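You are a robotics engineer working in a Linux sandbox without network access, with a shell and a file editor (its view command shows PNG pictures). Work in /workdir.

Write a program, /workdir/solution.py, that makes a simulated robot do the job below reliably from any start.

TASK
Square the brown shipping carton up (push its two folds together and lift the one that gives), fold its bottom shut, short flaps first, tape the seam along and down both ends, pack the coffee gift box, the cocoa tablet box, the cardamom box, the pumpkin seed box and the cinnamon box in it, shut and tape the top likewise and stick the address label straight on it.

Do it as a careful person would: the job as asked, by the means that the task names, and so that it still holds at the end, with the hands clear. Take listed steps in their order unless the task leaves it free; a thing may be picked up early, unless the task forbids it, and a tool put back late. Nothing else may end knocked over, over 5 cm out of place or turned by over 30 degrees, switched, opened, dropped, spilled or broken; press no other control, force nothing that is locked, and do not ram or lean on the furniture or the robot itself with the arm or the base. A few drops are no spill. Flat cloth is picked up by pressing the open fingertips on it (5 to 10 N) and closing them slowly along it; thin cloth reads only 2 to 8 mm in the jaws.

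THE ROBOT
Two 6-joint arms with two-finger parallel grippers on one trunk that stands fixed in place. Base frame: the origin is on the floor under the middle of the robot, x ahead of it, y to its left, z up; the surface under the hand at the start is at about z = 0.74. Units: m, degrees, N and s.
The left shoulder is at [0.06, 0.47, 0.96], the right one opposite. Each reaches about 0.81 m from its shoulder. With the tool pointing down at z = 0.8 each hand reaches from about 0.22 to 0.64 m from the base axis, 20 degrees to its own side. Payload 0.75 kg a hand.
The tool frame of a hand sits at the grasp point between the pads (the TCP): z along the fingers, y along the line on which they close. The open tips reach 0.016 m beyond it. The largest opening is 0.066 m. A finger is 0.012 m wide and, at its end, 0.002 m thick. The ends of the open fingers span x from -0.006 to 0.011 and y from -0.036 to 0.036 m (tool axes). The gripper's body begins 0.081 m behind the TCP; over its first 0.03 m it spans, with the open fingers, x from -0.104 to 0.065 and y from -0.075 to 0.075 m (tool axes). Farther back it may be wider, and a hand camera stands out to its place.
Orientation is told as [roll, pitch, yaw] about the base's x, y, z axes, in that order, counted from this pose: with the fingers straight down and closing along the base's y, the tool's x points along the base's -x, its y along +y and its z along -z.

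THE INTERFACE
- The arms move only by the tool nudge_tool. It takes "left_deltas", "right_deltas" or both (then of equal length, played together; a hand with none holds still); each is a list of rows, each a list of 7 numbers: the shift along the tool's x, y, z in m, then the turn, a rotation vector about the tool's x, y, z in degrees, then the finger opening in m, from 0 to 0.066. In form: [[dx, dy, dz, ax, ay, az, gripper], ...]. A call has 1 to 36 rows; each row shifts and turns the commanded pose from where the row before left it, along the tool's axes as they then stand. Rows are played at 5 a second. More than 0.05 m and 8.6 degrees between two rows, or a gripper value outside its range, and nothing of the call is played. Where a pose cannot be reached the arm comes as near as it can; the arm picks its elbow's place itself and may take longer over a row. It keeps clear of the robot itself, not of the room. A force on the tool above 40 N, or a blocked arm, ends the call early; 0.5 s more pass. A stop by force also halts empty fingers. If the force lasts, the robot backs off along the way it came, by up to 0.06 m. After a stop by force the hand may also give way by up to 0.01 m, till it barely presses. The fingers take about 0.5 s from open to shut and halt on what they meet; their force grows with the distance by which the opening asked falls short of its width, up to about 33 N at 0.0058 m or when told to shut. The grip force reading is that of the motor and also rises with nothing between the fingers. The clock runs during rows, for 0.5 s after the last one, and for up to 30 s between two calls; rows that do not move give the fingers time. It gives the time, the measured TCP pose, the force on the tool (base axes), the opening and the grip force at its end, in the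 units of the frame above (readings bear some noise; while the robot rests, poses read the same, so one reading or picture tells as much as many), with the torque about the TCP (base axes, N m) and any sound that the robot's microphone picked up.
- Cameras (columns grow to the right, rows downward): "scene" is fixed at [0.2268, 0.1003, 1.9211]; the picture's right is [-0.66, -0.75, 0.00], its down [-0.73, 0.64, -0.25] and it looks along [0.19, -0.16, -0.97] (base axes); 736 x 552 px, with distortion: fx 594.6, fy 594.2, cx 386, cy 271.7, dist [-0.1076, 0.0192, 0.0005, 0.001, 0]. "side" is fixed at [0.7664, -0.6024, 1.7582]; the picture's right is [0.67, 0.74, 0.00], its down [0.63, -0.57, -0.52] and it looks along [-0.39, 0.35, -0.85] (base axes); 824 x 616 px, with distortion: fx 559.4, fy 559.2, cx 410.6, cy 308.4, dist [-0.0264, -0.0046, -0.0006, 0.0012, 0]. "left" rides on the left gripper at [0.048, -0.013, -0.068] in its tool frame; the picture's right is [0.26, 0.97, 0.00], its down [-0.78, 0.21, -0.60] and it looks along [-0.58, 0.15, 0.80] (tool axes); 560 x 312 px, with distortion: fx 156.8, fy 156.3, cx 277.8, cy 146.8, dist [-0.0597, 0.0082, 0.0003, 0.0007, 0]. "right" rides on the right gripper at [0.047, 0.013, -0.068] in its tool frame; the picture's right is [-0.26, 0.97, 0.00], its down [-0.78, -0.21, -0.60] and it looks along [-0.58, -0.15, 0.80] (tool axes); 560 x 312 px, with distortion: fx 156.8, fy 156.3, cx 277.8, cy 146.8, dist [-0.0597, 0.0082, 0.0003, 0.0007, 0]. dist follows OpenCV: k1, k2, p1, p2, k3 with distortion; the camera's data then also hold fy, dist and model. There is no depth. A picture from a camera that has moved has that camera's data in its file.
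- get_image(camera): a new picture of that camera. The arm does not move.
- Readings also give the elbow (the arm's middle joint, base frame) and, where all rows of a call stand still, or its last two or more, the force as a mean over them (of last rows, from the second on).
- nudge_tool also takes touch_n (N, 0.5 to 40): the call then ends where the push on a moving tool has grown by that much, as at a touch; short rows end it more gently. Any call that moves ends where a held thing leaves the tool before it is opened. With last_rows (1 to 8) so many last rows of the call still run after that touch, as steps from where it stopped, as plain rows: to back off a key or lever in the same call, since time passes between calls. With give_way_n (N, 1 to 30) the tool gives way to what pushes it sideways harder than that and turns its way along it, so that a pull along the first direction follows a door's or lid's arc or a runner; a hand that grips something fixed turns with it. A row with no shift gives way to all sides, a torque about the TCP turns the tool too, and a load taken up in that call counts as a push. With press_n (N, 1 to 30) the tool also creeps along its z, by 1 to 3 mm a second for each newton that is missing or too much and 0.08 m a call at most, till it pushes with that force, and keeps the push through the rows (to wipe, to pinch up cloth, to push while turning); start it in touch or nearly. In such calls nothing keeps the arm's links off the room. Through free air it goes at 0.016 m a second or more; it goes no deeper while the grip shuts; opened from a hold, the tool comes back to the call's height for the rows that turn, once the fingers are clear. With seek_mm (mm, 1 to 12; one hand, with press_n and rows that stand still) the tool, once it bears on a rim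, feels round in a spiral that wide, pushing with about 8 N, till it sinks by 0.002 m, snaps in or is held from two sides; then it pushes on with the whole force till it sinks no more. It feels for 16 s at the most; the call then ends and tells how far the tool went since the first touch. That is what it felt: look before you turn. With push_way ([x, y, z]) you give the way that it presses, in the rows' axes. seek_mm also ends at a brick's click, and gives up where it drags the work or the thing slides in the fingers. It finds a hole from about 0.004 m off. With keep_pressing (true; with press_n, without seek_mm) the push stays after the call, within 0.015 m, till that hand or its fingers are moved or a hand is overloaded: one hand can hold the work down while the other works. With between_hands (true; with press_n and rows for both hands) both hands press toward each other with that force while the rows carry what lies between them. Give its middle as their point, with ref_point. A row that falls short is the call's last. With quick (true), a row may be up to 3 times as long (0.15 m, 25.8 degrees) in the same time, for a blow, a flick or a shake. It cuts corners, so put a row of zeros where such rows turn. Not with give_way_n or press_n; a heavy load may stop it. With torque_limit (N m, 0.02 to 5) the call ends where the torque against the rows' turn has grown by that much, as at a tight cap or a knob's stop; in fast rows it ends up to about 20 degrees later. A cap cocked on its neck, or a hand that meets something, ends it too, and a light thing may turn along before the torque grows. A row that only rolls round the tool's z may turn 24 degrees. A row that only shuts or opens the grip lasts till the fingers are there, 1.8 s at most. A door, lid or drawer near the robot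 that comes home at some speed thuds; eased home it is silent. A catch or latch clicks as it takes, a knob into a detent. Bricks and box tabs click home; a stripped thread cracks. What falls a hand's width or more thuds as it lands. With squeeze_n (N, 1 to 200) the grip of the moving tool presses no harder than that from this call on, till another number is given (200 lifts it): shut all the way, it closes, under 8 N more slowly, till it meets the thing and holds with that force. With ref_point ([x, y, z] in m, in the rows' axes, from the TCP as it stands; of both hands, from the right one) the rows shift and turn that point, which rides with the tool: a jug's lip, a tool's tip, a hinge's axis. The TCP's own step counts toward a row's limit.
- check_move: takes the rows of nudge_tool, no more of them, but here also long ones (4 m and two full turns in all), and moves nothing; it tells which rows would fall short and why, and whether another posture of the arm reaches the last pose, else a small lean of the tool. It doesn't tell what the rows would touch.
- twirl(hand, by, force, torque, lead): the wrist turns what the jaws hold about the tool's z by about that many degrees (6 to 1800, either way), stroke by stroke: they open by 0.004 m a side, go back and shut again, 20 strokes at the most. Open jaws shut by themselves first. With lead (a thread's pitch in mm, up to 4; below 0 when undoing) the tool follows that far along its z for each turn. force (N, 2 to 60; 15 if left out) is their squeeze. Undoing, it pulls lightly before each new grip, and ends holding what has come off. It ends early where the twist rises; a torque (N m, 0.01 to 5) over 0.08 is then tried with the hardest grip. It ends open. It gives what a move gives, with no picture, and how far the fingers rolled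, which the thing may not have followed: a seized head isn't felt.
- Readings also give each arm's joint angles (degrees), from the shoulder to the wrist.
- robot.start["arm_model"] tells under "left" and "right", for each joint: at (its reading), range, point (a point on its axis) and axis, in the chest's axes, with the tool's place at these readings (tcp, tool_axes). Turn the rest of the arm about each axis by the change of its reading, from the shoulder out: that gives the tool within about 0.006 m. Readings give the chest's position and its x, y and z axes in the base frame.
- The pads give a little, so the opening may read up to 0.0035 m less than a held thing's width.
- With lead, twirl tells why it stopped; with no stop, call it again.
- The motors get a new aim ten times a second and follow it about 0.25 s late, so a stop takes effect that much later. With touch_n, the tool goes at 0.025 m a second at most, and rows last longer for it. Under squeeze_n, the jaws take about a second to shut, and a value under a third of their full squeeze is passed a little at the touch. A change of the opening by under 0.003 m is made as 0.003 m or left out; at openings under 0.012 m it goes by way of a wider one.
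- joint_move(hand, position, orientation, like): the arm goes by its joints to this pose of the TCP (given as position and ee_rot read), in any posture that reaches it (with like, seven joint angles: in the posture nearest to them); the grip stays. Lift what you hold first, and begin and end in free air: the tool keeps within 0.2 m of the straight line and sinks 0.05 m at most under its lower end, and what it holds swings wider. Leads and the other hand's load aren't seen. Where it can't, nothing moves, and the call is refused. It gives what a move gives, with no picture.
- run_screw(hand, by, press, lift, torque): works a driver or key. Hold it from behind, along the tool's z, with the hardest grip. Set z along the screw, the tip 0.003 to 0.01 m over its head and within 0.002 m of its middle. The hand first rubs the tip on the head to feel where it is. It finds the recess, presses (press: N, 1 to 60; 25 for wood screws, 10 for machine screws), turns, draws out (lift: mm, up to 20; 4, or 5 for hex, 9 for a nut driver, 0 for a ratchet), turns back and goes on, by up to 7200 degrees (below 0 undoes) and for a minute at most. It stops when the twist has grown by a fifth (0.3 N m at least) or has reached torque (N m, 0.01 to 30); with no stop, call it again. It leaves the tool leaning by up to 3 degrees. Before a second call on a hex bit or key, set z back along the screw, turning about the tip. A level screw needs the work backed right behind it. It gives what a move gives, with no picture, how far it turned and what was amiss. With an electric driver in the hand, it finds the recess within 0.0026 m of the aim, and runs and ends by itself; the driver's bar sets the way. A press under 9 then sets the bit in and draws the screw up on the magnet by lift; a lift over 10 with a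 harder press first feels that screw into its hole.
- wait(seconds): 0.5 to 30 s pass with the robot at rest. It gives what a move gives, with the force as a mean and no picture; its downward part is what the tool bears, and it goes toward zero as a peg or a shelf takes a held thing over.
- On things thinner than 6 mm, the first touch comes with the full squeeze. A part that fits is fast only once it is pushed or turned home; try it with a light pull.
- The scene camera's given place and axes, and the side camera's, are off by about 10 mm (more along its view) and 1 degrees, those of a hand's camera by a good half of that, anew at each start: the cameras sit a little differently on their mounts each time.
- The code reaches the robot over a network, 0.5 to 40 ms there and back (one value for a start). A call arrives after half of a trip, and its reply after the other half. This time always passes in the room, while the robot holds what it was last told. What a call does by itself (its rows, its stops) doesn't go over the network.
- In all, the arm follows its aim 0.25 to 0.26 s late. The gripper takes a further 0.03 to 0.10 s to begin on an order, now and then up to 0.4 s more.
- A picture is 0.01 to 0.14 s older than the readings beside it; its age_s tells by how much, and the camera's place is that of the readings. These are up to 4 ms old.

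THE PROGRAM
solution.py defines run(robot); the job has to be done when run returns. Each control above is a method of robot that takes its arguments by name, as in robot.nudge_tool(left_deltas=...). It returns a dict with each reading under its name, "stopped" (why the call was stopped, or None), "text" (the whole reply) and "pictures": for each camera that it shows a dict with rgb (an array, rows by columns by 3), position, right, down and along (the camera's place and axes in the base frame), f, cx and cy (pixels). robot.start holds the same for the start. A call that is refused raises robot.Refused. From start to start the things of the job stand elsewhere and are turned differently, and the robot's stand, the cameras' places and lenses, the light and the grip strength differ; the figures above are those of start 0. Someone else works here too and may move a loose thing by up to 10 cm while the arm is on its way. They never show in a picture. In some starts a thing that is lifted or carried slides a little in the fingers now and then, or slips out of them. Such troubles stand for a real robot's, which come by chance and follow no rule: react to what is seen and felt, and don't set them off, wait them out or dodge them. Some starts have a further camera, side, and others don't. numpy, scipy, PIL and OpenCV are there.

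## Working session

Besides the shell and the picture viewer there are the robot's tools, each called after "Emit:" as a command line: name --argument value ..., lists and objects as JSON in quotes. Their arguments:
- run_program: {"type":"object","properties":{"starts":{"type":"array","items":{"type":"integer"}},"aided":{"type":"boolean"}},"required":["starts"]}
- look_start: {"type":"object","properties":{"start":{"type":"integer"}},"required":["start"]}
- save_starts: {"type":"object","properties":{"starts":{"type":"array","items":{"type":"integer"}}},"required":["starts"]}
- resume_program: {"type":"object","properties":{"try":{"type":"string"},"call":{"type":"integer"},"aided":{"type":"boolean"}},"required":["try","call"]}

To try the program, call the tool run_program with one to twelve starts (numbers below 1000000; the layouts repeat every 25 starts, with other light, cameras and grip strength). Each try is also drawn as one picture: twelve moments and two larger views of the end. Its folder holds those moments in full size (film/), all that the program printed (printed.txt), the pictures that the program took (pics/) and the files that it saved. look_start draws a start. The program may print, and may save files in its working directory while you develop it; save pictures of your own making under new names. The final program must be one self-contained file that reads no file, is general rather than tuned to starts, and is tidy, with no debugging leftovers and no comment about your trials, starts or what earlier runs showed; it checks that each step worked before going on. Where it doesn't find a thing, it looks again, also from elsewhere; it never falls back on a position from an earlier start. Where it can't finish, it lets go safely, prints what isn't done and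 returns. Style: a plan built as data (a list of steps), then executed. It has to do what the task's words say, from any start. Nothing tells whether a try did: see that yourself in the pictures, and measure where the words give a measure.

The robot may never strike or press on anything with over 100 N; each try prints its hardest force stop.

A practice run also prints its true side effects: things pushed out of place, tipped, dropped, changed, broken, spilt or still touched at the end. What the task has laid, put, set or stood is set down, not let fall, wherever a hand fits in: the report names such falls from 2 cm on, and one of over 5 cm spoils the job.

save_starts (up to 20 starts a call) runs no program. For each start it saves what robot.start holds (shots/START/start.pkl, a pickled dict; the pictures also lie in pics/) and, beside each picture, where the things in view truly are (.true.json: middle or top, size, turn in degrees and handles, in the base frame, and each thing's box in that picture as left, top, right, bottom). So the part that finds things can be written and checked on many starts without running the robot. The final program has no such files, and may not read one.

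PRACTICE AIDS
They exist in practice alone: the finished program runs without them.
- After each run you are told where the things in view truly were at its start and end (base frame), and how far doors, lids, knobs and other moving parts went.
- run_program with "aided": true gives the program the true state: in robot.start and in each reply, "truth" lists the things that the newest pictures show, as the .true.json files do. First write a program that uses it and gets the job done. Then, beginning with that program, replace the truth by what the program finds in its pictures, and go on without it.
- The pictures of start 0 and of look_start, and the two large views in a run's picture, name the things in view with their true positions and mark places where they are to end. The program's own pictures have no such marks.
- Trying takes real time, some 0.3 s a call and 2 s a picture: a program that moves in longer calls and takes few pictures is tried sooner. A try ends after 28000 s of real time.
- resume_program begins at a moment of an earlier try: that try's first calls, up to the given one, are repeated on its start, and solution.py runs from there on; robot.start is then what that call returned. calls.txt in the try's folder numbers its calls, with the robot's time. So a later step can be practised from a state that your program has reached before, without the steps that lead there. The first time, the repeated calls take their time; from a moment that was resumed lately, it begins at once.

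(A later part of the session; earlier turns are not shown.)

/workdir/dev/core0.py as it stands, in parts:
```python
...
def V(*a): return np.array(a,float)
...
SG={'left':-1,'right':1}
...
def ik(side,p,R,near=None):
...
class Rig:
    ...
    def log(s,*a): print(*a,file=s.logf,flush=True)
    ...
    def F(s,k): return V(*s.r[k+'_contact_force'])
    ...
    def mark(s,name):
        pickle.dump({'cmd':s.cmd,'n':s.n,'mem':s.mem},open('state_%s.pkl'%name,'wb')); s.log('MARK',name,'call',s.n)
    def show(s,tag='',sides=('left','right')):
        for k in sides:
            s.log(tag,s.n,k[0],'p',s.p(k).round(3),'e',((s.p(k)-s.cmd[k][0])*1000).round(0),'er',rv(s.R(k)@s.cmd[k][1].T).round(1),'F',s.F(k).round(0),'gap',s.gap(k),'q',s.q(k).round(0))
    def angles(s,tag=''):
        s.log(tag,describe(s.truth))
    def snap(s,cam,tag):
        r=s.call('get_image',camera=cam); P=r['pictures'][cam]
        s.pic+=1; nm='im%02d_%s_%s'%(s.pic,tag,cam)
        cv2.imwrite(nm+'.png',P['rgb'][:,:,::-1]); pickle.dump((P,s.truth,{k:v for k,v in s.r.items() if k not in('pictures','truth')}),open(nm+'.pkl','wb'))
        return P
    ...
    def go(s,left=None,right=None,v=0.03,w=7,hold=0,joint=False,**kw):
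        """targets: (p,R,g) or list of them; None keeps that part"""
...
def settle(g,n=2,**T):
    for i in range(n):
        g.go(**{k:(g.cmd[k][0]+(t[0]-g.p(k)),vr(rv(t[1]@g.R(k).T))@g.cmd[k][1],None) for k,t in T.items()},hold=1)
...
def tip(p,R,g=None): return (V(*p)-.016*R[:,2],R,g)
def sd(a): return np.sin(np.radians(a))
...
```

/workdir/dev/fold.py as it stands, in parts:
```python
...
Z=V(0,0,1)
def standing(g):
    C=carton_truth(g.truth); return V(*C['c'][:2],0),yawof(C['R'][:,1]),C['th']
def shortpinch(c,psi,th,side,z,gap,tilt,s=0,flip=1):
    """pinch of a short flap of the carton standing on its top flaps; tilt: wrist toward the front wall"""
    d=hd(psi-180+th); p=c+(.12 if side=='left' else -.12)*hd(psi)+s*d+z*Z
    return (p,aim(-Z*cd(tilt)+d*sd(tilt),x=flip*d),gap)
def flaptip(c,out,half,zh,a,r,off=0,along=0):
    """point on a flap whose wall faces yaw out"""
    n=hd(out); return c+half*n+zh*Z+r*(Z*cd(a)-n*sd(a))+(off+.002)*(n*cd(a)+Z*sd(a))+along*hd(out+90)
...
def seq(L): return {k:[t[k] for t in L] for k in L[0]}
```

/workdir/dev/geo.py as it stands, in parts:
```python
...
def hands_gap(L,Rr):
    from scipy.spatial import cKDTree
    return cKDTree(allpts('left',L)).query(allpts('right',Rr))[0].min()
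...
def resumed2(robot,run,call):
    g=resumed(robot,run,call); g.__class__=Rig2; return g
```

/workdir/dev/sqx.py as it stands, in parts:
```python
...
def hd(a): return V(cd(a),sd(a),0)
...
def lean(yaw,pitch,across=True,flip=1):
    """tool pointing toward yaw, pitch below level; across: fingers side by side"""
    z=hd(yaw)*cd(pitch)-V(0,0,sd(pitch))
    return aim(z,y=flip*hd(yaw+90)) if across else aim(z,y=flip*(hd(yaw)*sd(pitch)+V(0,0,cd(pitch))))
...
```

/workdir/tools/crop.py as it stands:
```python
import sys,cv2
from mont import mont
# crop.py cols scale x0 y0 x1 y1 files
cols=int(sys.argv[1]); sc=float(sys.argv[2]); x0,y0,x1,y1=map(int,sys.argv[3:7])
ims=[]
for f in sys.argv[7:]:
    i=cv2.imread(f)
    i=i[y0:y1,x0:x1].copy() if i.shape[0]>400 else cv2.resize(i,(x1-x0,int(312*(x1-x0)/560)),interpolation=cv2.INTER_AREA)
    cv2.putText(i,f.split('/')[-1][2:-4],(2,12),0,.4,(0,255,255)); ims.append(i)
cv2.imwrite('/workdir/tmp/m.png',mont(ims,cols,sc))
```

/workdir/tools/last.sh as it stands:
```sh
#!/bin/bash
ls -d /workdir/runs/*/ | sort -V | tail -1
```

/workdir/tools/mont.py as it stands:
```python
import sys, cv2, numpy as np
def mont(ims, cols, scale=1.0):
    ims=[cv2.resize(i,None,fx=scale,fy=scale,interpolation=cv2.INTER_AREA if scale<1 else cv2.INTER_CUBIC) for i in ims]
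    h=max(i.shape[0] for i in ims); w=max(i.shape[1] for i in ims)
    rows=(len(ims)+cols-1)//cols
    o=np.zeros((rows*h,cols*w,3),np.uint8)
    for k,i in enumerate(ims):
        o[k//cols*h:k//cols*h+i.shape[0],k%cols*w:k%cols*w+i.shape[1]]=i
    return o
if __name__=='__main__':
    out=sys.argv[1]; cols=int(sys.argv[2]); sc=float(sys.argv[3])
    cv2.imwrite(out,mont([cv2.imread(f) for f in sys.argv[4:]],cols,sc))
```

View /workdir/tmp/m.png

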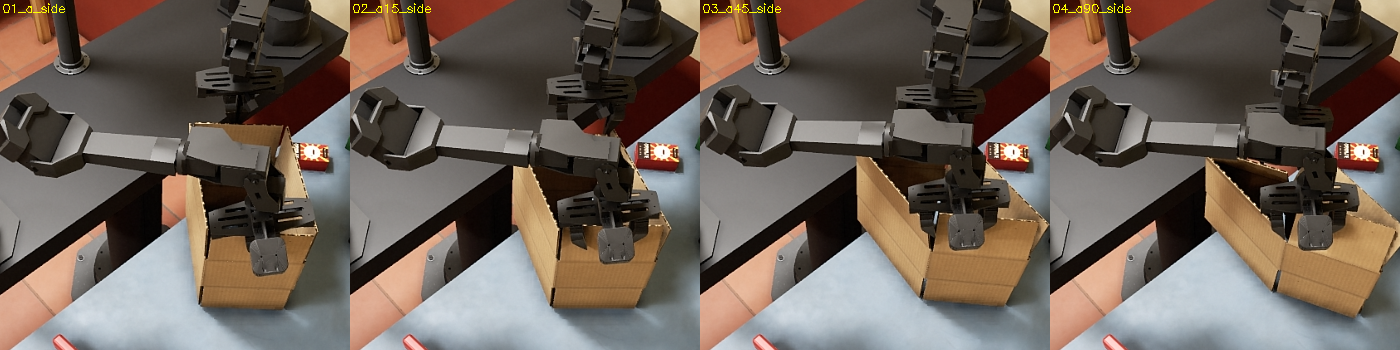

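```bash
cd /workdir; cat >> dev/fold.py <<'EOF'
def push(c,out,half,zh,a,r,pitch,off=0,dz=0,gap=.066,al=0):
    p=flaptip(c,out,half,zh,a,r,off+.005*abs(sd(pitch-a)),al)+dz*Z
    return tip(p,lean(out+180,pitch),gap)
EOF
cat > solution.py <<'EOF'
import sys; sys.path.insert(0,'/workdir/dev')
from fold import *
def run(robot):
    g=resumed2(robot,'034_start0',64); g.snap('side','a'); g.angles('s')
    c,psi,th=standing(g)
    both=lambda c,psi,th,z,gap:dict(left=shortpinch(c,psi,th,'left',z,gap,14,.01,-1),right=shortpinch(c,psi,th,'right',z,gap,25,-.01,-1))
    c1=V(.42,-.04,0)
    g.go(**seq([both(c+(c1-c)*u,p,t,1.0,0) for u,p,t in((.5,88,60),(1,92,90),(1,85,120),(1,80,143))]),v=.012,w=5,hold=2); g.angles('over')
    g.go(**both(c1,92,92,1.0,0),w=5,hold=1); g.angles('back')
    g.go(**both(c1,92,92,.98,0),v=.005,hold=1); g.go(**both(c1,92,92,.98,.03),hold=2); g.angles('rel')
    g.go(**{k:(g.cmd[k][0]-.07*g.cmd[k][1][:,2],None) for k in SG}); g.mark('square')
    c,psi,th=standing(g)
    def S(a,r,off=0,dz=0):
        pitch=np.interp(a,[0,30,90],[55,55,85])
        return dict(left=push(c,psi,.12,.923,a,r,pitch,off,dz),right=push(c,psi+180,.12,.923,a,r,pitch,off,dz))
    T=S(0,.06,.04,.06); g.log('DRY',[ik(k,*t[:2]).round(0) for k,t in T.items()])
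    g.go(**T,joint=True); T=S(0,.06,.015); g.go(**T,hold=1); settle(g,1,**T); g.show(); g.mark('pre')
    for a in (0,15,30,45,60,75,90):
        g.go(**S(a,.06),v=.006,hold=1); g.angles('a%d'%a)
        if a in(15,45,90): g.snap('side','a%d'%a); g.show()
    g.mark('s90')
    g.go(**seq([S(a,.06) for a in np.linspace(90,25,5)]),v=.012,hold=2); g.angles('  rel')
EOF
python3 tools/dry.py | grep -v 'finger-[lr]b'
```

```text
DRY [array([ 35.,  22.,  67.,  31.,  74., -64.]), array([ 15.,  -3., 101.,  34.,  72., -78.])]
[(19, 'run'), (126, 'go')] RuntimeError('unreach left [ 0.4223 -0.0237  0.9563] None')
```

```bash
cd /workdir; python3 - <<'EOF'
s=open('dev/fold.py').read()
s=s.replace("def standing(g):\n","def standing(g,*exp):\n    if exp and type(g.robot).__name__=='Mock': g.warn=False; return exp\n")
open('dev/fold.py','w').write(s)
s=open('solution.py').read()
s=s.replace("c1=V(.42,-.04,0)","c1=V(.41,-.015,0)").replace("    c,psi,th=standing(g)\n    def S","    c,psi,th=standing(g,c1,92,90)\n    def S")
open('solution.py','w').write(s)
EOF
python3 tools/dry.py | grep -v 'finger-[lr]b'
```

```text
   warn 70 l finger-fb:3@0
DRY [array([ 30.,   7.,  90.,  32.,  67., -66.]), array([ 25.,   7.,  88.,  34.,  72., -74.])]
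dry ok
```

Emit:
resume_program --try "034_start0" --call 64 --aided true

```text
start 0: the program ran to its end; ended at 122 s after 20 calls; force stops 2, the hardest at 40 N; side effects: enc carton front bottom is still touched; picture: runs/037_start0/film.png
truly, at the start (base frame, m): coffee gift box middle [0.403, 0.417, 0.76], turned -174.0 degrees; brown shipping carton inside top [0.425, -0.035, 0.828], turned -90.0 degrees; cocoa tablet box middle [0.345, 0.258, 0.758], turned -48.0 degrees; cardamom box middle [0.481, 0.371, 0.755], turned 174.0 degrees; pumpkin seed box middle [0.378, -0.599, 0.756], turned -132.0 degrees; cinnamon box middle [0.569, -0.592, 0.754], turned 11.0 degrees; address label middle [0.58, 0.21, 0.815], turned -90.0 degrees; brown shipping carton back bottom flap middle [0.376, -0.205, 0.752], turned to 0.0 degrees (shut 90.0, open 0.0); brown shipping carton left bottom flap middle [0.38, 0.0, 0.749], turned to 0.0 degrees (shut 90.0, open 0.0); brown shipping carton right bottom flap middle [0.38, -0.24, 0.745], turned to -0.0 degrees (shut 90.0, open 0.0); brown shipping carton back wall middle [0.47, -0.205, 0.752], turned to 178.0 degrees (shut 90.0, open 0.0); brown shipping carton right wall middle [0.47, -0.24, 0.745], turned to 2.0 degrees (shut 90.0, open 0.0); brown shipping carton front bottom flap middle [0.376, -0.035, 0.742], turned to 0.0 degrees (shut 90.0, open 0.0); brown shipping carton left wall middle [0.47, 0.0, 0.749], turned to 2.0 degrees (shut 90.0, open 0.0); brown shipping carton back top flap middle [0.564, -0.205, 0.752], turned to 0.0 degrees (shut 90.0, open 0.0); brown shipping carton right top flap middle [0.56, -0.24, 0.745], turned to -0.0 degrees (shut 90.0, open 0.0)
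truly, at the end (base frame, m): brown shipping carton middle [0.339, -0.065, 0.876], turned -25.0 degrees; coffee gift box middle [0.403, 0.417, 0.76], turned -174.0 degrees; brown shipping carton inside top [0.376, 0.014, 0.921], turned -25.0 degrees; cocoa tablet box middle [0.345, 0.258, 0.758], turned -48.0 degrees; cardamom box middle [0.481, 0.371, 0.755], turned 174.0 degrees; pumpkin seed box middle [0.378, -0.599, 0.756], turned -132.0 degrees; cinnamon box middle [0.569, -0.592, 0.754], turned 11.0 degrees; address label middle [0.58, 0.21, 0.815], turned -90.0 degrees; brown shipping carton right bottom flap middle [0.527, -0.082, 0.966], turned to 1.4 degrees (shut 90.0, open 0.0); brown shipping carton back bottom flap middle [0.498, 0.005, 0.97], turned to -1.2 degrees (shut 90.0, open 0.0); brown shipping carton right wall middle [0.528, -0.083, 0.876], turned to 47.8 degrees (shut 90.0, open 0.0); brown shipping carton front bottom flap middle [0.34, -0.064, 0.97], turned to 0.7 degrees (shut 90.0, open 0.0); brown shipping carton back wall middle [0.498, 0.004, 0.876], turned to 132.2 degrees (shut 90.0, open 0.0); brown shipping carton left bottom flap middle [0.31, 0.021, 0.966], turned to 1.6 degrees (shut 90.0, open 0.0); brown shipping carton left wall middle [0.309, 0.022, 0.876], turned to 47.8 degrees (shut 90.0, open 0.0); brown shipping carton right top flap middle [0.528, -0.083, 0.787], turned to 0.6 degrees (shut 90.0, open 0.0)
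truly, parts that move: brown shipping carton back bottom flap turns from 90 (shut) to 0 (open) degrees: 0 at the start, -1.2 to 0 on the way, -1.2 at the end; brown shipping carton left bottom flap turns from 90 (shut) to 0 (open) degrees: 0 at the start, -6.8 to 4.6 on the way, 1.6 at the end; brown shipping carton right bottom flap turns from 90 (shut) to 0 (open) degrees: -0 at the start, -1.5 to 8.1 on the way, 1.4 at the end; brown shipping carton back wall turns from 90 (shut) to 0 (open) degrees: 178 at the start, 45 to 178 on the way, 132.2 at the end; brown shipping carton right wall turns from 90 (shut) to 0 (open) degrees: 2 at the start, 2 to 135 on the way, 47.8 at the end; brown shipping carton front bottom flap turns from 90 (shut) to 0 (open) degrees: 0 at the start, -4.5 to 0.7 on the way, 0.7 at the end; brown shipping carton left wall turns from 90 (shut) to 0 (open) degrees: 2 at the start, 2 to 135 on the way, 47.8 at the end; brown shipping carton back top flap turns from 90 (shut) to 0 (open) degrees: 0 at the start, 0 to 0 on the way, -0 at the end
```

```bash
cd /workdir; d=$(tools/last.sh); cat $d/log.txt | grep -v warn | cut -c1-150; python3 tools/crop.py 4 1.0 250 50 600 400 $d/im*side.png
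```

```text
s th=31.0 c=[ 0.416 -0.09   0.876] top=[ 0.  0. -1.] long=[0.09 1.   0.  ] bb=-0 fb=-0 lb=1 rb=-0 lt=-1
over th=135.0 c=[ 0.403 -0.014  0.895] top=[-0.09  0.14 -0.99] long=[0.13 0.98 0.13] bb=-0 fb=-4 lb=-7 rb=8 lt=-1
back th=89.4 c=[ 0.408 -0.015  0.891] top=[ 0.03  0.05 -1.  ] long=[-0.04  1.    0.05] bb=-0 fb=-1 lb=-0 rb=2 lt=-1
rel th=84.9 c=[ 0.408 -0.014  0.876] top=[ 0.  0. -1.] long=[-0.08  1.    0.  ] bb=-0 fb=-1 lb=1 rb=-0 lt=-1
MARK square call 70
DRY [array([ 31.,   4.,  93.,  31.,  65., -63.]), array([ 24.,   9.,  86.,  34.,  75., -77.])]
 73 l p [0.396 0.135 0.995] e [-2.  1.  8.] er [-0.6 -0.4 -0. ] F [0. 0. 3.] gap 0.0661 q [ 34.   9.  98.  34.  55. -67.]
 73 r p [ 0.42  -0.164  0.996] e [ 3. -2.  7.] er [ 0.3 -0.9 -0.5] F [1. 1. 3.] gap 0.0661 q [ 27.  13.  92.  36.  64. -80.]
MARK pre call 73
a0 th=83.0 c=[ 0.403 -0.021  0.876] top=[ 0. -0. -1.] long=[-0.17  0.98 -0.  ] bb=-0 fb=-1 lb=1 rb=0 rt=1
a15 th=70.3 c=[ 0.393 -0.016  0.876] top=[ 0. -0. -1.] long=[-0.39  0.92 -0.  ] bb=-0 fb=-1 lb=5 rb=5 rt=1
 76 l p [0.398 0.108 0.999] e [-1.  4.  4.] er [-0.1 -0.1  0.2] F [-8.  8. -2.] gap 0.0661 q [ 37.  12.  93.  32.  54. -62.]
 76 r p [ 0.416 -0.137  0.998] e [-1. -4.  2.] er [-0.3  0.3 -0. ] F [-11.  -8.  -1.] gap 0.0661 q [ 31.  15.  89.  35.  64. -76.]
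a30 th=54.4 c=[ 0.389 -0.018  0.876] top=[ 0. -0. -1.] long=[-0.66  0.75 -0.  ] bb=-1 fb=-1 lb=4 rb=3 rt=1
a45 th=42.8 c=[ 0.377 -0.018  0.876] top=[ 0. -0. -1.] long=[-0.78  0.63 -0.  ] bb=-1 fb=-1 lb=2 rb=2 rt=1
 79 l p [0.401 0.075 0.986] e [-0.  2.  4.] er [-0.4 -0.5 -0. ] F [-9.  9. -3.] gap 0.0661 q [ 42.  19.  82.  22.  59. -52.]
 79 r p [ 0.418 -0.105  0.984] e [ 3. -4.  2.] er [ 0.  -0.4 -0.7] F [-9. -9. -4.] gap 0.0661 q [ 37.  20.  81.  25.  65. -65.]
a60 th=38.6 c=[ 0.391 -0.02   0.876] top=[ 0. -0. -1.] long=[-0.9   0.44 -0.  ] bb=-1 fb=-1 lb=2 rb=2 rt=1
a75 th=43.4 c=[ 0.403 -0.027  0.876] top=[ 0. -0. -1.] long=[-0.9   0.43 -0.  ] bb=-1 fb=0 lb=2 rb=1 rt=1
STOP 82 stopped in row 3 (left hand): the force on the tool passed its limit at 40 N (the readings are from after the stop) (hand on the other arm); t
a90 th=44.7 c=[ 0.41  -0.029  0.876] top=[ 0. -0. -1.] long=[-0.9   0.43 -0.  ] bb=-1 fb=1 lb=2 rb=1 rt=1
 83 l p [0.424 0.073 0.957] e [0. 0. 0.] er [0. 0. 0.] F [10. -8.  5.] gap 0.0661 q [ 45.  32.  63.   6.  76. -38.]
 83 r p [ 0.442 -0.113  0.954] e [0. 0. 0.] er [0. 0. 0.] F [9. 5. 2.] gap 0.0661 q [ 40.  30.  67.   7.  76. -52.]
MARK s90 call 83
STOP 84 stopped in row 5 (left hand): the force on the tool passed its limit at 40 N (the readings are from after the stop) (hand on the other arm); t
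REACH 84 left hand out of reach, approached as far as the arm can: row 5 (row 5: the arm would meet the other arm; short by 0.004 m and 1.0 degrees)
  rel th=47.8 c=[ 0.419 -0.03   0.876] top=[ 0. -0. -1.] long=[-0.91  0.43 -0.  ] bb=-1 fb=1 lb=2 rb=1 rt=1
```

```bash
cd /workdir; cat >> dev/fold.py <<'EOF'
def straddle(c,psi,th,zh,a,r,off=0,dz=0,gap=.03,pitch=70):
    f=c-.085*hd(psi-180+th); T={}
    for k,out in(('left',psi),('right',psi+180)):
        T[k]=push(f,out,.12,zh,a,r,pitch,off,dz,gap)
    return T
EOF
cat > solution.py <<'EOF'
import sys; sys.path.insert(0,'/workdir/dev')
from fold import *
def run(robot):
    g=resumed2(robot,'037_start0',70); g.snap('side','a'); g.angles('s')
    c,psi,th=standing(g)
    S=lambda a,r,*x:straddle(c,psi,th,.923,a,r,*x)
    T=S(0,.06,.04,.06); g.log('DRY',[ik(k,*t[:2]).round(0) for k,t in T.items()])
    g.go(**T,joint=True); T=S(0,.065,.02); g.go(**T,hold=1); settle(g,1,**T); g.show(); g.mark('pre')
    for a in (0,15,30,45,60,75,88):
        g.go(**S(a,.065),v=.006,hold=1); g.angles('a%d'%a)
        if a in(15,45,88): g.snap('side','a%d'%a)
        g.log('     e',[((g.p(k)-g.cmd[k][0])*1000).round(0) for k in SG],[g.F(k).round(0) for k in SG])
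    g.mark('s90')
    g.go(**seq([S(a,.065) for a in np.linspace(90,15,5)]),v=.012,hold=2); g.angles('  rel')
EOF
python3 tools/dry.py | grep -v 'finger-[lr]b'
```

```text
DRY [array([ 45.,  -3.,  96.,  14.,  72., -43.]), array([ 38.,  -1.,  94.,  17.,  76., -59.])]
   warn 83 r cam-fb:0@2 rail-fb:2@2 cam-rb:4@2
dry ok
```

Emit:
resume_program --try "037_start0" --call 70 --aided true

```text
start 0: the program ran to its end; ended at 124 s after 15 calls; force stops 0; side effects: none; picture: runs/038_start0/film.png
truly, at the start (base frame, m): coffee gift box middle [0.403, 0.417, 0.76], turned -174.0 degrees; brown shipping carton inside top [0.425, -0.035, 0.828], turned -90.0 degrees; cocoa tablet box middle [0.345, 0.258, 0.758], turned -48.0 degrees; cardamom box middle [0.481, 0.371, 0.755], turned 174.0 degrees; pumpkin seed box middle [0.378, -0.599, 0.756], turned -132.0 degrees; cinnamon box middle [0.569, -0.592, 0.754], turned 11.0 degrees; address label middle [0.58, 0.21, 0.815], turned -90.0 degrees; brown shipping carton back bottom flap middle [0.376, -0.205, 0.752], turned to 0.0 degrees (shut 90.0, open 0.0); brown shipping carton left bottom flap middle [0.38, 0.0, 0.749], turned to 0.0 degrees (shut 90.0, open 0.0); brown shipping carton right bottom flap middle [0.38, -0.24, 0.745], turned to -0.0 degrees (shut 90.0, open 0.0); brown shipping carton back wall middle [0.47, -0.205, 0.752], turned to 178.0 degrees (shut 90.0, open 0.0); brown shipping carton right wall middle [0.47, -0.24, 0.745], turned to 2.0 degrees (shut 90.0, open 0.0); brown shipping carton front bottom flap middle [0.376, -0.035, 0.742], turned to 0.0 degrees (shut 90.0, open 0.0); brown shipping carton left wall middle [0.47, 0.0, 0.749], turned to 2.0 degrees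 (shut 90.0, open 0.0); brown shipping carton back top flap middle [0.564, -0.205, 0.752], turned to 0.0 degrees (shut 90.0, open 0.0); brown shipping carton right top flap middle [0.56, -0.24, 0.745], turned to -0.0 degrees (shut 90.0, open 0.0)
truly, at the end (base frame, m): brown shipping carton middle [0.321, -0.015, 0.876], turned -86.0 degrees; coffee gift box middle [0.403, 0.417, 0.76], turned -174.0 degrees; brown shipping carton inside top [0.408, -0.009, 0.921], turned -86.0 degrees; cocoa tablet box middle [0.345, 0.258, 0.758], turned -48.0 degrees; cardamom box middle [0.481, 0.371, 0.755], turned 174.0 degrees; pumpkin seed box middle [0.378, -0.599, 0.756], turned -132.0 degrees; cinnamon box middle [0.569, -0.592, 0.754], turned 11.0 degrees; address label middle [0.58, 0.21, 0.815], turned -90.0 degrees; brown shipping carton right bottom flap middle [0.417, -0.11, 0.957], turned to 38.0 degrees (shut 90.0, open 0.0); brown shipping carton left bottom flap middle [0.399, 0.081, 0.958], turned to 37.0 degrees (shut 90.0, open 0.0); brown shipping carton front bottom flap middle [0.32, -0.015, 0.97], turned to -1.5 degrees (shut 90.0, open 0.0); brown shipping carton right wall middle [0.417, -0.137, 0.876], turned to 85.7 degrees (shut 90.0, open 0.0); brown shipping carton left wall middle [0.399, 0.107, 0.876], turned to 85.7 degrees (shut 90.0, open 0.0); brown shipping carton back bottom flap middle [0.497, -0.014, 0.97], turned to -2.7 degrees (shut 90.0, open 0.0); brown shipping carton left top flap middle [0.399, 0.107, 0.787], turned to -1.3 degrees (shut 90.0, open 0.0); brown shipping carton right top flap middle [0.417, -0.136, 0.787], turned to 0.6 degrees (shut 90.0, open 0.0)
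truly, parts that move: brown shipping carton back bottom flap turns from 90 (shut) to 0 (open) degrees: 0 at the start, -2.7 to 0 on the way, -2.7 at the end; brown shipping carton left bottom flap turns from 90 (shut) to 0 (open) degrees: 0 at the start, -6.8 to 72.2 on the way, 37 at the end; brown shipping carton right bottom flap turns from 90 (shut) to 0 (open) degrees: -0 at the start, -0.1 to 73.9 on the way, 38 at the end; brown shipping carton back wall turns from 90 (shut) to 0 (open) degrees: 178 at the start, 45 to 178 on the way, 93 at the end; brown shipping carton right wall turns from 90 (shut) to 0 (open) degrees: 2 at the start, 2 to 135 on the way, 85.7 at the end; brown shipping carton front bottom flap turns from 90 (shut) to 0 (open) degrees: 0 at the start, -4.5 to 0 on the way, -1.5 at the end; brown shipping carton left wall turns from 90 (shut) to 0 (open) degrees: 2 at the start, 2 to 135 on the way, 85.7 at the end; brown shipping carton back top flap turns from 90 (shut) to 0 (open) degrees: 0 at the start, 0 to 0 on the way, 0 at the end
```

```bash
cd /workdir; d=$(tools/last.sh); cat $d/log.txt | grep -v warn | cut -c1-150; python3 tools/crop.py 4 1.0 250 50 600 400 $d/im*side.png
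```

```text
s th=84.9 c=[ 0.408 -0.014  0.876] top=[ 0.  0. -1.] long=[-0.08  1.    0.  ] bb=-0 fb=-1 lb=1 rb=-0 lt=-1
DRY [array([ 45.,  -3.,  96.,  14.,  72., -43.]), array([ 38.,  -1.,  94.,  17.,  76., -59.])]
 74 l p [0.312 0.138 1.001] e [0. 1. 7.] er [-0.3 -0.5  0.3] F [0. 1. 4.] gap 0.0304 q [ 47.   2. 101.  14.  62. -43.]
 74 r p [ 0.335 -0.165  1.001] e [ 2. -1.  6.] er [ 0.5 -0.8 -0.2] F [-1.  0.  3.] gap 0.0304 q [ 40.   3. 100.  18.  66. -60.]
MARK pre call 74
a0 th=84.9 c=[ 0.408 -0.014  0.876] top=[ 0.  0. -1.] long=[-0.08  1.    0.  ] bb=-0 fb=-1 lb=1 rb=-0 lt=-1 rt=1
     e [array([-1.,  2.,  4.]), array([-0., -3.,  1.])] [array([-6.,  7., -4.]), array([-8., -7., -4.])]
a15 th=84.9 c=[ 0.408 -0.014  0.876] top=[-0.  0. -1.] long=[-0.08  1.    0.  ] bb=-0 fb=-1 lb=9 rb=8 lt=-1 rt=1
     e [array([2., 5., 4.]), array([ 1., -6.,  1.])] [array([-5., 12., -3.]), array([ -8., -11.,  -4.])]
a30 th=84.9 c=[ 0.408 -0.014  0.876] top=[-0. -0. -1.] long=[-0.08  1.   -0.  ] bb=-0 fb=-1 lb=23 rb=22 rt=1
     e [array([2., 6., 4.]), array([ 2., -7.,  2.])] [array([-5., 10., -0.]), array([ -7., -12.,  -1.])]
a45 th=84.9 c=[ 0.408 -0.014  0.876] top=[-0. -0. -1.] long=[-0.08  1.   -0.  ] bb=-1 fb=-1 lb=39 rb=38 rt=1
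     e [array([0., 6., 4.]), array([ 4., -7.,  4.])] [array([-6., 12.,  0.]), array([ -5., -12.,  -1.])]
a60 th=85.9 c=[ 0.408 -0.014  0.876] top=[-0.  0. -1.] long=[-0.08  1.    0.  ] bb=-3 fb=-2 lb=54 rb=55 ft=1
     e [array([1., 5., 5.]), array([ 4., -6.,  5.])] [array([-6., 12.,  1.]), array([ -6., -10.,  -0.])]
a75 th=86.6 c=[ 0.41  -0.013  0.876] top=[-0.  0. -1.] long=[-0.08  1.    0.  ] bb=-3 fb=-2 lb=66 rb=67 ft=-0
     e [array([ 3.,  5., 10.]), array([ 6., -4.,  9.])] [array([-4., 16.,  5.]), array([ 1., -8.,  6.])]
a88 th=87.0 c=[ 0.415 -0.013  0.876] top=[-0.  0. -1.] long=[-0.07  1.    0.  ] bb=-3 fb=-2 lb=72 rb=74 ft=-3
     e [array([ 8.,  5., 17.]), array([10., -6., 15.])] [array([-0., 14., 10.]), array([  3., -12.,  12.])]
MARK s90 call 84
  rel th=85.7 c=[ 0.408 -0.015  0.876] top=[ 0.  0. -1.] long=[-0.08  1.    0.  ] bb=-3 fb=-2 lb=37 rb=38 lt=-1 rt=1
```

```bash
cd /workdir; cat >> dev/fold.py <<'EOF'
def deep(c,psi,zh,a,r,off=0,dz=0,pitch=82,sides=('left','right')):
    T={}
    for k,out in(('left',psi),('right',psi+180)):
        p=flaptip(c,out,.12,zh,a,r,off+.003)+dz*Z
        if k in sides: T[k]=tip(p,lean(out+180,pitch,flip=-1),0)
    return T
def longs(c,psi,zh,a,r,off=0,dz=0,pitch=50):
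    T={}
    for k,out,yw in(('left',psi-90,psi+180),('right',psi+90,psi)):
        p=flaptip(c,out,.085,zh,a,r,off+np.interp(a,[0,30,90],[.012,.003,.004]))+dz*Z
        T[k]=tip(p,lean(yw,pitch),0)
    return T
def err(g): g.log('     e',[((g.p(k)-g.cmd[k][0])*1000).round(0) for k in SG],[g.F(k).round(0) for k in SG])
EOF
cat > solution.py <<'EOF'
import sys; sys.path.insert(0,'/workdir/dev')
from fold import *
def run(robot):
    g=resumed2(robot,'038_start0',85); g.snap('side','a'); g.angles('s')
    c,psi,th=standing(g)
    g.go(**{k:(g.cmd[k][0]+V(0,-.03*SG[k],.06),None) for k in SG})
    D=lambda *x,**k:deep(c,psi,.923,*x,**k)
    T=D(30,.06,.01,.06,pitch=65); g.log('DRY',[ik(k,*t[:2]).round(0) for k,t in T.items()])
    g.go(**T,joint=True); T=D(35,.06,.012,pitch=70); g.go(**T,hold=1); settle(g,1,**T); g.mark('pre')
    for a,r,p in ((50,.06,72),(70,.06,78),(90,.055,82),(110,.05,84),(130,.045,86),(145,.04,86)):
        g.go(**D(a,r,pitch=p),v=.006,hold=1); g.angles('a%d'%a); err(g)
    g.snap('side','deep')
    g.go(**seq([D(a,.05) for a in(110,80,50)]),v=.012,hold=2); g.angles('  rel')
    g.go(**D(30,.06,.01,.06,pitch=65)); g.mark('short')
    c,psi,th=standing(g); L=lambda *x:longs(c,psi,.927,*x)
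    g.go(**L(0,.065,.02,.06),joint=True); T=L(0,.065,.015); g.go(**T,hold=1); settle(g,1,**T); g.mark('pre')
    for a in (0,15,30,45,60,75,90,97):
        g.go(**L(a,.062),v=.006,hold=1); g.angles('L%d'%a); err(g)
        if a in(30,97): g.snap('side','a%d'%a)
    g.mark('long')
EOF
python3 tools/dry.py | grep -v 'finger-[lr]b'
```

```text
DRY [array([ 41.,  17.,  72.,  18.,  74., 133.]), array([ 36.,  17.,  71.,  22.,  79., 120.])]
[(16, 'run'), (116, 'go')] RuntimeError('unreach left [0.5258 0.0042 1.0643] None')
```

```bash
cd /workdir; sed -i 's/dz=0,pitch=50):/dz=0,pitch=42):/' dev/fold.py; python3 - <<'EOF'
s=open('solution.py').read()
s=s.replace("g.go(**L(0,.065,.02,.06),joint=True);","g.go(**{k:(t[0]-.08*t[1][:,2],t[1],0) for k,t in L(0,.065,.015).items()},joint=True);")
open('solution.py','w').write(s)
EOF
python3 tools/dry.py | grep -v 'finger-[lr]b'
```

```text
DRY [array([ 41.,  17.,  72.,  18.,  74., 133.]), array([ 36.,  17.,  71.,  22.,  79., 120.])]
dry ok
```

Emit:
resume_program --try "038_start0" --call 85 --aided true

```text
start 0: the program ran to its end; ended at 172 s after 27 calls; force stops 4, the hardest at 40 N; side effects: enc carton back bottom is still touched; enc carton front bottom is still touched; picture: runs/039_start0/film.png
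truly, at the start (base frame, m): coffee gift box middle [0.403, 0.417, 0.76], turned -174.0 degrees; brown shipping carton inside top [0.425, -0.035, 0.828], turned -90.0 degrees; cocoa tablet box middle [0.345, 0.258, 0.758], turned -48.0 degrees; cardamom box middle [0.481, 0.371, 0.755], turned 174.0 degrees; pumpkin seed box middle [0.378, -0.599, 0.756], turned -132.0 degrees; cinnamon box middle [0.569, -0.592, 0.754], turned 11.0 degrees; address label middle [0.58, 0.21, 0.815], turned -90.0 degrees; brown shipping carton back bottom flap middle [0.376, -0.205, 0.752], turned to 0.0 degrees (shut 90.0, open 0.0); brown shipping carton left bottom flap middle [0.38, 0.0, 0.749], turned to 0.0 degrees (shut 90.0, open 0.0); brown shipping carton right bottom flap middle [0.38, -0.24, 0.745], turned to -0.0 degrees (shut 90.0, open 0.0); brown shipping carton back wall middle [0.47, -0.205, 0.752], turned to 178.0 degrees (shut 90.0, open 0.0); brown shipping carton right wall middle [0.47, -0.24, 0.745], turned to 2.0 degrees (shut 90.0, open 0.0); brown shipping carton front bottom flap middle [0.376, -0.035, 0.742], turned to 0.0 degrees (shut 90.0, open 0.0); brown shipping carton left wall middle [0.47, 0.0, 0.749], turned to 2.0 degrees (shut 90.0, open 0.0); brown shipping carton back top flap middle [0.564, -0.205, 0.752], turned to 0.0 degrees (shut 90.0, open 0.0); brown shipping carton right top flap middle [0.56, -0.24, 0.745], turned to -0.0 degrees (shut 90.0, open 0.0)
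truly, at the end (base frame, m): brown shipping carton middle [0.358, -0.021, 0.876], turned -64.0 degrees; coffee gift box middle [0.403, 0.417, 0.76], turned -174.0 degrees; brown shipping carton inside top [0.436, 0.017, 0.921], turned -64.0 degrees; cocoa tablet box middle [0.345, 0.258, 0.758], turned -48.0 degrees; cardamom box middle [0.481, 0.371, 0.755], turned 174.0 degrees; pumpkin seed box middle [0.378, -0.599, 0.756], turned -132.0 degrees; cinnamon box middle [0.569, -0.592, 0.754], turned 11.0 degrees; address label middle [0.58, 0.21, 0.815], turned -90.0 degrees; brown shipping carton front bottom flap middle [0.364, -0.019, 0.97], turned to 8.4 degrees (shut 90.0, open 0.0); brown shipping carton back bottom flap middle [0.509, 0.052, 0.97], turned to 7.2 degrees (shut 90.0, open 0.0); brown shipping carton back wall middle [0.514, 0.055, 0.876], turned to 90.3 degrees (shut 90.0, open 0.0); brown shipping carton right bottom flap middle [0.472, -0.056, 0.936], turned to 72.5 degrees (shut 90.0, open 0.0); brown shipping carton left bottom flap middle [0.401, 0.089, 0.934], turned to 74.9 degrees (shut 90.0, open 0.0); brown shipping carton left wall middle [0.383, 0.126, 0.876], turned to 89.7 degrees (shut 90.0, open 0.0); brown shipping carton right wall middle [0.49, -0.093, 0.876], turned to 89.7 degrees (shut 90.0, open 0.0); brown shipping carton back top flap middle [0.513, 0.054, 0.783], turned to 2.0 degrees (shut 90.0, open 0.0)
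truly, parts that move: brown shipping carton back bottom flap turns from 90 (shut) to 0 (open) degrees: 0 at the start, -2.8 to 7.5 on the way, 7.2 at the end; brown shipping carton left bottom flap turns from 90 (shut) to 0 (open) degrees: 0 at the start, 0 to 142.6 on the way, 74.9 at the end; brown shipping carton right bottom flap turns from 90 (shut) to 0 (open) degrees: -0 at the start, -0.1 to 136.5 on the way, 72.5 at the end; brown shipping carton back wall turns from 90 (shut) to 0 (open) degrees: 178 at the start, 90.3 to 178 on the way, 90.3 at the end; brown shipping carton right wall turns from 90 (shut) to 0 (open) degrees: 2 at the start, 2 to 89.7 on the way, 89.7 at the end; brown shipping carton front bottom flap turns from 90 (shut) to 0 (open) degrees: 0 at the start, -2.4 to 8.7 on the way, 8.4 at the end; brown shipping carton left wall turns from 90 (shut) to 0 (open) degrees: 2 at the start, 2 to 89.7 on the way, 89.7 at the end; brown shipping carton back top flap turns from 90 (shut) to 0 (open) degrees: 0 at the start, 0 to 2 on the way, 2 at the end
```

```bash
cd /workdir; d=$(tools/last.sh); cat $d/log.txt | grep -v warn | sed 's/array//g; s/top=[^]]*]//; s/  */ /g' | cut -c1-130; python3 tools/crop.py 4 1.0 250 50 600 400 $d/im*side.png
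```

```text
s th=85.7 c=[ 0.408 -0.015 0.876] long=[-0.08 1. 0. ] bb=-3 fb=-2 lb=37 rb=38 lt=-1 rt=1
DRY [([ 41., 17., 72., 18., 74., 133.]), ([ 36., 17., 71., 22., 79., 120.])]
MARK pre call 90
a50 th=85.6 c=[ 0.41 -0.017 0.876] long=[-0.08 1. -0. ] bb=-3 fb=-2 lb=47 rb=48 rt=1
 e [([1., 4., 4.]), ([ 1., -5., 3.])] [([-5., 6., -0.]), ([-10., -11., -2.])]
a70 th=86.4 c=[ 0.411 -0.018 0.876] long=[-0.08 1. -0. ] bb=-3 fb=-2 lb=63 rb=66 rt=1
 e [([2., 3., 7.]), ([ 3., -4., 4.])] [([-10., 13., -1.]), ([-10., -14., -2.])]
a90 th=87.3 c=[ 0.41 -0.018 0.876] long=[-0.07 1. -0. ] bb=-3 fb=-2 lb=76 rb=79 rt=1
 e [([ 2., -1., 12.]), ([1., 0., 9.])] [([-7., 10., 2.]), ([-11., -10., -0.])]
a110 th=87.7 c=[ 0.41 -0.018 0.876] long=[-0.07 1. 0. ] bb=-3 fb=-2 lb=95 rb=93 lt=-1
 e [([ 1., -4., 11.]), ([ 1., 5., 12.])] [([-2., 1., 5.]), ([3., 6., 8.])]
a130 th=87.7 c=[ 0.409 -0.018 0.876] long=[-0.07 1. 0. ] bb=-3 fb=-2 lb=113 rb=112 lt=-1
 e [([-1., -7., 10.]), ([-1., 7., 10.])] [([ 4., -6., 6.]), ([4., 8., 7.])]
a145 th=87.5 c=[ 0.408 -0.018 0.876] long=[-0.07 1. 0. ] bb=-3 lb=143 rb=136 lt=-1 rt=1
 e [([-4., -6., -5.]), ([-1., 5., -0.])] [([ 9., -13., 3.]), ([ 7., 11., 6.])]
 rel th=87.6 c=[ 0.409 -0.017 0.876] long=[-0.07 1. 0. ] bb=-3 fb=-1 lb=75 rb=71 lt=-1
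MARK short call 99
MARK pre call 102
L0 th=89.5 c=[ 0.408 -0.02 0.877] long=[-0.07 1. -0. ] bb=6 fb=8 lb=75 rb=71 ft=2
 e [([6., 1., 7.]), ([-4., -1., 2.])] [([ 18., -10., 12.]), ([-11., -9., -2.])]
L15 th=89.7 c=[ 0.414 -0.012 0.876] long=[-0.16 0.99 0. ] bb=7 fb=8 lb=75 rb=72 ft=2
 e [([26., 18., 7.]), ([-11., 0., 1.])] [([24., -2., 12.]), ([-20., -17., -2.])]
L30 th=89.7 c=[ 0.422 -0.001 0.876] long=[-0.26 0.97 0. ] bb=7 fb=9 lb=75 rb=72 ft=2
 e [([47., 38., 13.]), ([-16., 3., 8.])] [([31., 7., 14.]), ([-27., -20., 5.])]
L45 th=89.7 c=[0.429 0.005 0.876] long=[-0.34 0.94 0. ] bb=8 fb=9 lb=75 rb=72 ft=1
 e [([63., 51., 22.]), ([-17., 3., 16.])] [([34., 11., 18.]), ([-28., -22., 10.])]
STOP 108 stopped in row 2 (left hand): the force on the tool passed its limit at 40 N (the readings are from after the stop); the 
L60 th=89.5 c=[0.43 0.007 0.876] long=[-0.37 0.93 0. ] bb=6 fb=7 lb=75 rb=72 ft=1
 e [([0., 0., 0.]), ([0., 0., 0.])] [([-5., 6., -2.]), ([2., 1., 2.])]
STOP 109 stopped in row 15 (left hand): the force on the tool passed its limit at 40 N (the readings are from after the stop); the
L75 th=89.7 c=[0.432 0.012 0.876] long=[-0.41 0.91 -0. ] bb=7 fb=8 lb=75 rb=72 ft=1
 e [([0., 0., 0.]), ([0., 0., 0.])] [([-6., 4., -3.]), ([-0., -1., 1.])]
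STOP 110 stopped in row 13 (right hand): the force on the tool passed its limit at 40 N (the readings are from after the stop); th
L90 th=89.6 c=[0.434 0.015 0.876] long=[-0.43 0.9 0. ] bb=7 fb=7 lb=75 rb=72 ft=0
 e [([0., 0., 0.]), ([0., 0., 0.])] [([-3., 4., -2.]), ([-0., -1., 1.])]
STOP 111 stopped in row 16 (right hand): the force on the tool passed its limit at 40 N (the readings are from after the stop); th
L97 th=89.7 c=[0.436 0.017 0.876] long=[-0.44 0.9 -0. ] bb=7 fb=8 lb=75 rb=72 bt=2
 e [([0., 0., 0.]), ([0., 0., 0.])] [([-2., 3., 0.]), ([-1., -1., 1.])]
MARK long call 112
```

```bash
cd /workdir; cat > tools/log.sh <<'EOF'
#!/bin/bash
d=$(/workdir/tools/last.sh); cat $d/log.txt | grep -v "${1:-warn}" | sed 's/array//g; s/top=\[ *-\?0\. *-\?0\. *-\?1\.\]//; s/  */ /g; s/(the readings.*//; s/[()]//g; s/\. / /g; s/\.\]/]/g' | cut -c1-${W:-140}
EOF
chmod +x tools/log.sh
python3 - <<'EOF'
s=open('dev/fold.py').read()
s=s.replace("p=flaptip(c,out,.12,zh,a,r,off+.003)+dz*Z\n        if k in","p=flaptip(c,out,.12,zh,a,r,off+.005*abs(sd(pitch-a)))+dz*Z\n        if k in")
open('dev/fold.py','w').write(s)
EOF
cat > solution.py <<'EOF'
import sys; sys.path.insert(0,'/workdir/dev')
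from fold import *
def run(robot):
    g=resumed2(robot,'039_start0',99); g.snap('side','a'); g.angles('s')
    c,psi,th=standing(g)
    D=lambda *x,**k:deep(c,psi,.923,*x,**k)
    g.go(**seq([D(a,r,pitch=p) for a,r,p in((70,.06,78),(90,.055,82),(110,.05,86))]),v=.012)
    for a,r,p in ((140,.045,92),(160,.045,98),(175,.045,103),(190,.045,104)):
        g.go(**D(a,r,pitch=p),v=.006,hold=1); g.angles('a%d'%a); err(g); g.log('DRY gap',hands_gap(g.cmd['left'],g.cmd['right']))
    g.snap('side','deep')
    g.go(**seq([D(a,.05,pitch=p) for a,p in((140,92),(110,86),(80,82),(50,75))]),v=.012,hold=2); g.angles('  rel')
    g.go(**D(30,.06,.01,.06,pitch=65)); g.mark('short')
    c,psi,th=standing(g); L=lambda *x:longs(c,psi,.927,*x)
    g.go(**{k:(t[0]-.08*t[1][:,2],t[1],0) for k,t in L(0,.065,.015).items()},joint=True); T=L(0,.065,.015); g.go(**T,hold=1); settle(g,1,**T); g.mark('pre')
    for a in (0,15,30,45,60,75,90,97):
        g.go(**L(a,.062),v=.006,hold=1); g.angles('L%d'%a); err(g)
        if a in(30,97): g.snap('side','a%d'%a)
        if np.linalg.norm(g.p('left')-g.cmd['left'][0])>.035: break
    g.mark('long')
EOF
python3 tools/dry.py | grep -v 'finger-[lr]b'
```

```text
DRY gap 0.03537462696837701
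DRY gap 0.03613941488290473
DRY gap 0.0398400767392981
dry ok
```

Emit:
resume_program --try "039_start0" --call 99 --aided true

```text
start 0: the program ran to its end; ended at 179 s after 22 calls; force stops 0; side effects: enc carton back bottom is still touched; enc carton front bottom is still touched; picture: runs/040_start0/film.png
truly, at the start (base frame, m): coffee gift box middle [0.403, 0.417, 0.76], turned -174.0 degrees; brown shipping carton inside top [0.425, -0.035, 0.828], turned -90.0 degrees; cocoa tablet box middle [0.345, 0.258, 0.758], turned -48.0 degrees; cardamom box middle [0.481, 0.371, 0.755], turned 174.0 degrees; pumpkin seed box middle [0.378, -0.599, 0.756], turned -132.0 degrees; cinnamon box middle [0.569, -0.592, 0.754], turned 11.0 degrees; address label middle [0.58, 0.21, 0.815], turned -90.0 degrees; brown shipping carton back bottom flap middle [0.376, -0.205, 0.752], turned to 0.0 degrees (shut 90.0, open 0.0); brown shipping carton left bottom flap middle [0.38, 0.0, 0.749], turned to 0.0 degrees (shut 90.0, open 0.0); brown shipping carton right bottom flap middle [0.38, -0.24, 0.745], turned to -0.0 degrees (shut 90.0, open 0.0); brown shipping carton back wall middle [0.47, -0.205, 0.752], turned to 178.0 degrees (shut 90.0, open 0.0); brown shipping carton right wall middle [0.47, -0.24, 0.745], turned to 2.0 degrees (shut 90.0, open 0.0); brown shipping carton front bottom flap middle [0.376, -0.035, 0.742], turned to 0.0 degrees (shut 90.0, open 0.0); brown shipping carton left wall middle [0.47, 0.0, 0.749], turned to 2.0 degrees (shut 90.0, open 0.0); brown shipping carton back top flap middle [0.564, -0.205, 0.752], turned to 0.0 degrees (shut 90.0, open 0.0); brown shipping carton right top flap middle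 [0.56, -0.24, 0.745], turned to -0.0 degrees (shut 90.0, open 0.0)
truly, at the end (base frame, m): brown shipping carton middle [0.289, -0.047, 0.876], turned -73.0 degrees; coffee gift box middle [0.403, 0.417, 0.76], turned -174.0 degrees; brown shipping carton inside top [0.372, -0.021, 0.921], turned -73.0 degrees; cocoa tablet box middle [0.345, 0.258, 0.758], turned -48.0 degrees; cardamom box middle [0.481, 0.371, 0.755], turned 174.0 degrees; pumpkin seed box middle [0.378, -0.599, 0.756], turned -132.0 degrees; cinnamon box middle [0.569, -0.592, 0.754], turned 11.0 degrees; address label middle [0.58, 0.21, 0.815], turned -90.0 degrees; brown shipping carton back bottom flap middle [0.436, -0.008, 0.964], turned to 30.2 degrees (shut 90.0, open 0.0); brown shipping carton front bottom flap middle [0.324, -0.036, 0.949], turned to 59.8 degrees (shut 90.0, open 0.0); brown shipping carton right bottom flap middle [0.397, -0.099, 0.92], turned to 94.2 degrees (shut 90.0, open 0.0); brown shipping carton back wall middle [0.456, -0.002, 0.876], turned to 92.3 degrees (shut 90.0, open 0.0); brown shipping carton left bottom flap middle [0.348, 0.05, 0.92], turned to 93.5 degrees (shut 90.0, open 0.0); brown shipping carton right wall middle [0.408, -0.141, 0.876], turned to 87.7 degrees (shut 90.0, open 0.0); brown shipping carton left wall middle [0.337, 0.092, 0.876], turned to 87.7 degrees (shut 90.0, open 0.0); brown shipping carton back top flap middle [0.456, -0.002, 0.783], turned to 0.7 degrees (shut 90.0, open 0.0)
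truly, parts that move: brown shipping carton back bottom flap turns from 90 (shut) to 0 (open) degrees: 0 at the start, -2.8 to 30.2 on the way, 30.2 at the end; brown shipping carton left bottom flap turns from 90 (shut) to 0 (open) degrees: 0 at the start, 0 to 172 on the way, 93.5 at the end; brown shipping carton right bottom flap turns from 90 (shut) to 0 (open) degrees: -0 at the start, -0 to 172 on the way, 94.2 at the end; brown shipping carton back wall turns from 90 (shut) to 0 (open) degrees: 178 at the start, 92.3 to 178 on the way, 92.3 at the end; brown shipping carton right wall turns from 90 (shut) to 0 (open) degrees: 2 at the start, 2 to 87.7 on the way, 87.7 at the end; brown shipping carton front bottom flap turns from 90 (shut) to 0 (open) degrees: 0 at the start, -2.3 to 59.8 on the way, 59.8 at the end; brown shipping carton left wall turns from 90 (shut) to 0 (open) degrees: 2 at the start, 2 to 87.7 on the way, 87.7 at the end; brown shipping carton back top flap turns from 90 (shut) to 0 (open) degrees: 0 at the start, -2.3 to 0.7 on the way, 0.7 at the end
```

```bash
cd /workdir; tools/log.sh 'warn\|DRY'
```

```text
s th=87.6 c=[ 0.409 -0.017 0.876] long=[-0.07 1 0 ] bb=-3 fb=-1 lb=75 rb=71 lt=-1
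a140 th=87.6 c=[ 0.408 -0.017 0.876] long=[-0.07 1 -0 ] bb=-3 fb=-1 lb=123 rb=127 rt=1
 e [[-1., -5., 8], [-2., 4., 8]] [[-0., -2., 4], [-6., -4., 1]]
a160 th=87.4 c=[ 0.408 -0.018 0.876] long=[-0.07 1 0 ] fb=-1 lb=144 rb=149 lt=-1 rt=1
 e [[-2., -5., 7], [-2., 4., 5]] [[-10., 10., -0], [-11., -7., -0]]
a175 th=87.4 c=[ 0.408 -0.018 0.876] long=[-0.07 1 0 ] fb=-1 lb=160 rb=166 lt=-1 rt=1
 e [[-2., -6., 5], [-1., 5., 4]] [[-10., 9., -1], [-11., -8., -1]]
a190 th=87.3 c=[ 0.408 -0.018 0.876] long=[-0.07 1 0 ] fb=-1 lb=172 rb=172 lt=-1 rt=1
 e [[ -6., -11., -9], [-4., 12., -2]] [[ 12., -22., 2], [ 8., 19., 3]]
 rel th=87.7 c=[ 0.409 -0.016 0.876] long=[-0.06 1 0 ] bb=-3 fb=-1 lb=104 rb=104 lt=-1
MARK short call 108
MARK pre call 111
L0 th=87.7 c=[ 0.406 -0.015 0.876] long=[-0.13 0.99 0 ] bb=4 fb=6 lb=104 rb=104 bt=0
 e [[ 6., 4., -20], [-3., -2., 2]] [[ 19., -12., 1], [-9., -8., -0]]
L15 th=87.6 c=[ 0.407 -0.013 0.876] long=[-0.22 0.97 0 ] bb=11 fb=15 lb=104 rb=104 bt=0
 e [[ 14., 11., -20], [-4., -1., 1]] [[20., -6., 0], [-12., -11., -3]]
L30 th=87.7 c=[ 0.403 -0.014 0.876] long=[-0.28 0.96 -0 ] bb=20 fb=28 lb=104 rb=104 bt=0
 e [[ 17., 11., -16], [-10., 1., 3]] [[20., -7., 1], [-15., -10., 0]]
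L45 th=87.7 c=[ 0.394 -0.016 0.876] long=[-0.3 0.95 0 ] bb=24 fb=48 lb=95 rb=94 bt=-1
 e [[17., 11., -8], [-9., 3., 5]] [[18., -6., 3], [-14., -7., 2]]
L60 th=87.7 c=[ 0.368 -0.026 0.876] long=[-0.29 0.96 0 ] bb=20 fb=46 lb=95 rb=94 bt=-2
 e [[7., 2., 1], [-2., -1., 6]] [[12., -6., 5], [-8., -7., 2]]
L75 th=87.7 c=[ 0.369 -0.026 0.876] long=[-0.29 0.96 0 ] bb=23 fb=53 lb=94 rb=94 bt=-2
 e [[13., 3., 15], [-4., 1., 14]] [[ 18., -10., 12], [-12., -10., 8]]
L90 th=87.7 c=[ 0.371 -0.025 0.876] long=[-0.29 0.96 -0 ] bb=28 fb=58 lb=94 rb=94 bt=-0
 e [[16., 2., 29], [-1., 3., 25]] [[13., -5., 18], [-8., -7., 15]]
L97 th=87.7 c=[ 0.373 -0.024 0.876] long=[-0.29 0.96 0 ] bb=30 fb=60 lb=94 rb=94 bt=1
 e [[17., 3., 36], [ 1., 4., 31]] [[12., -2., 21], [-3., -3., 19]]
MARK long call 121
```

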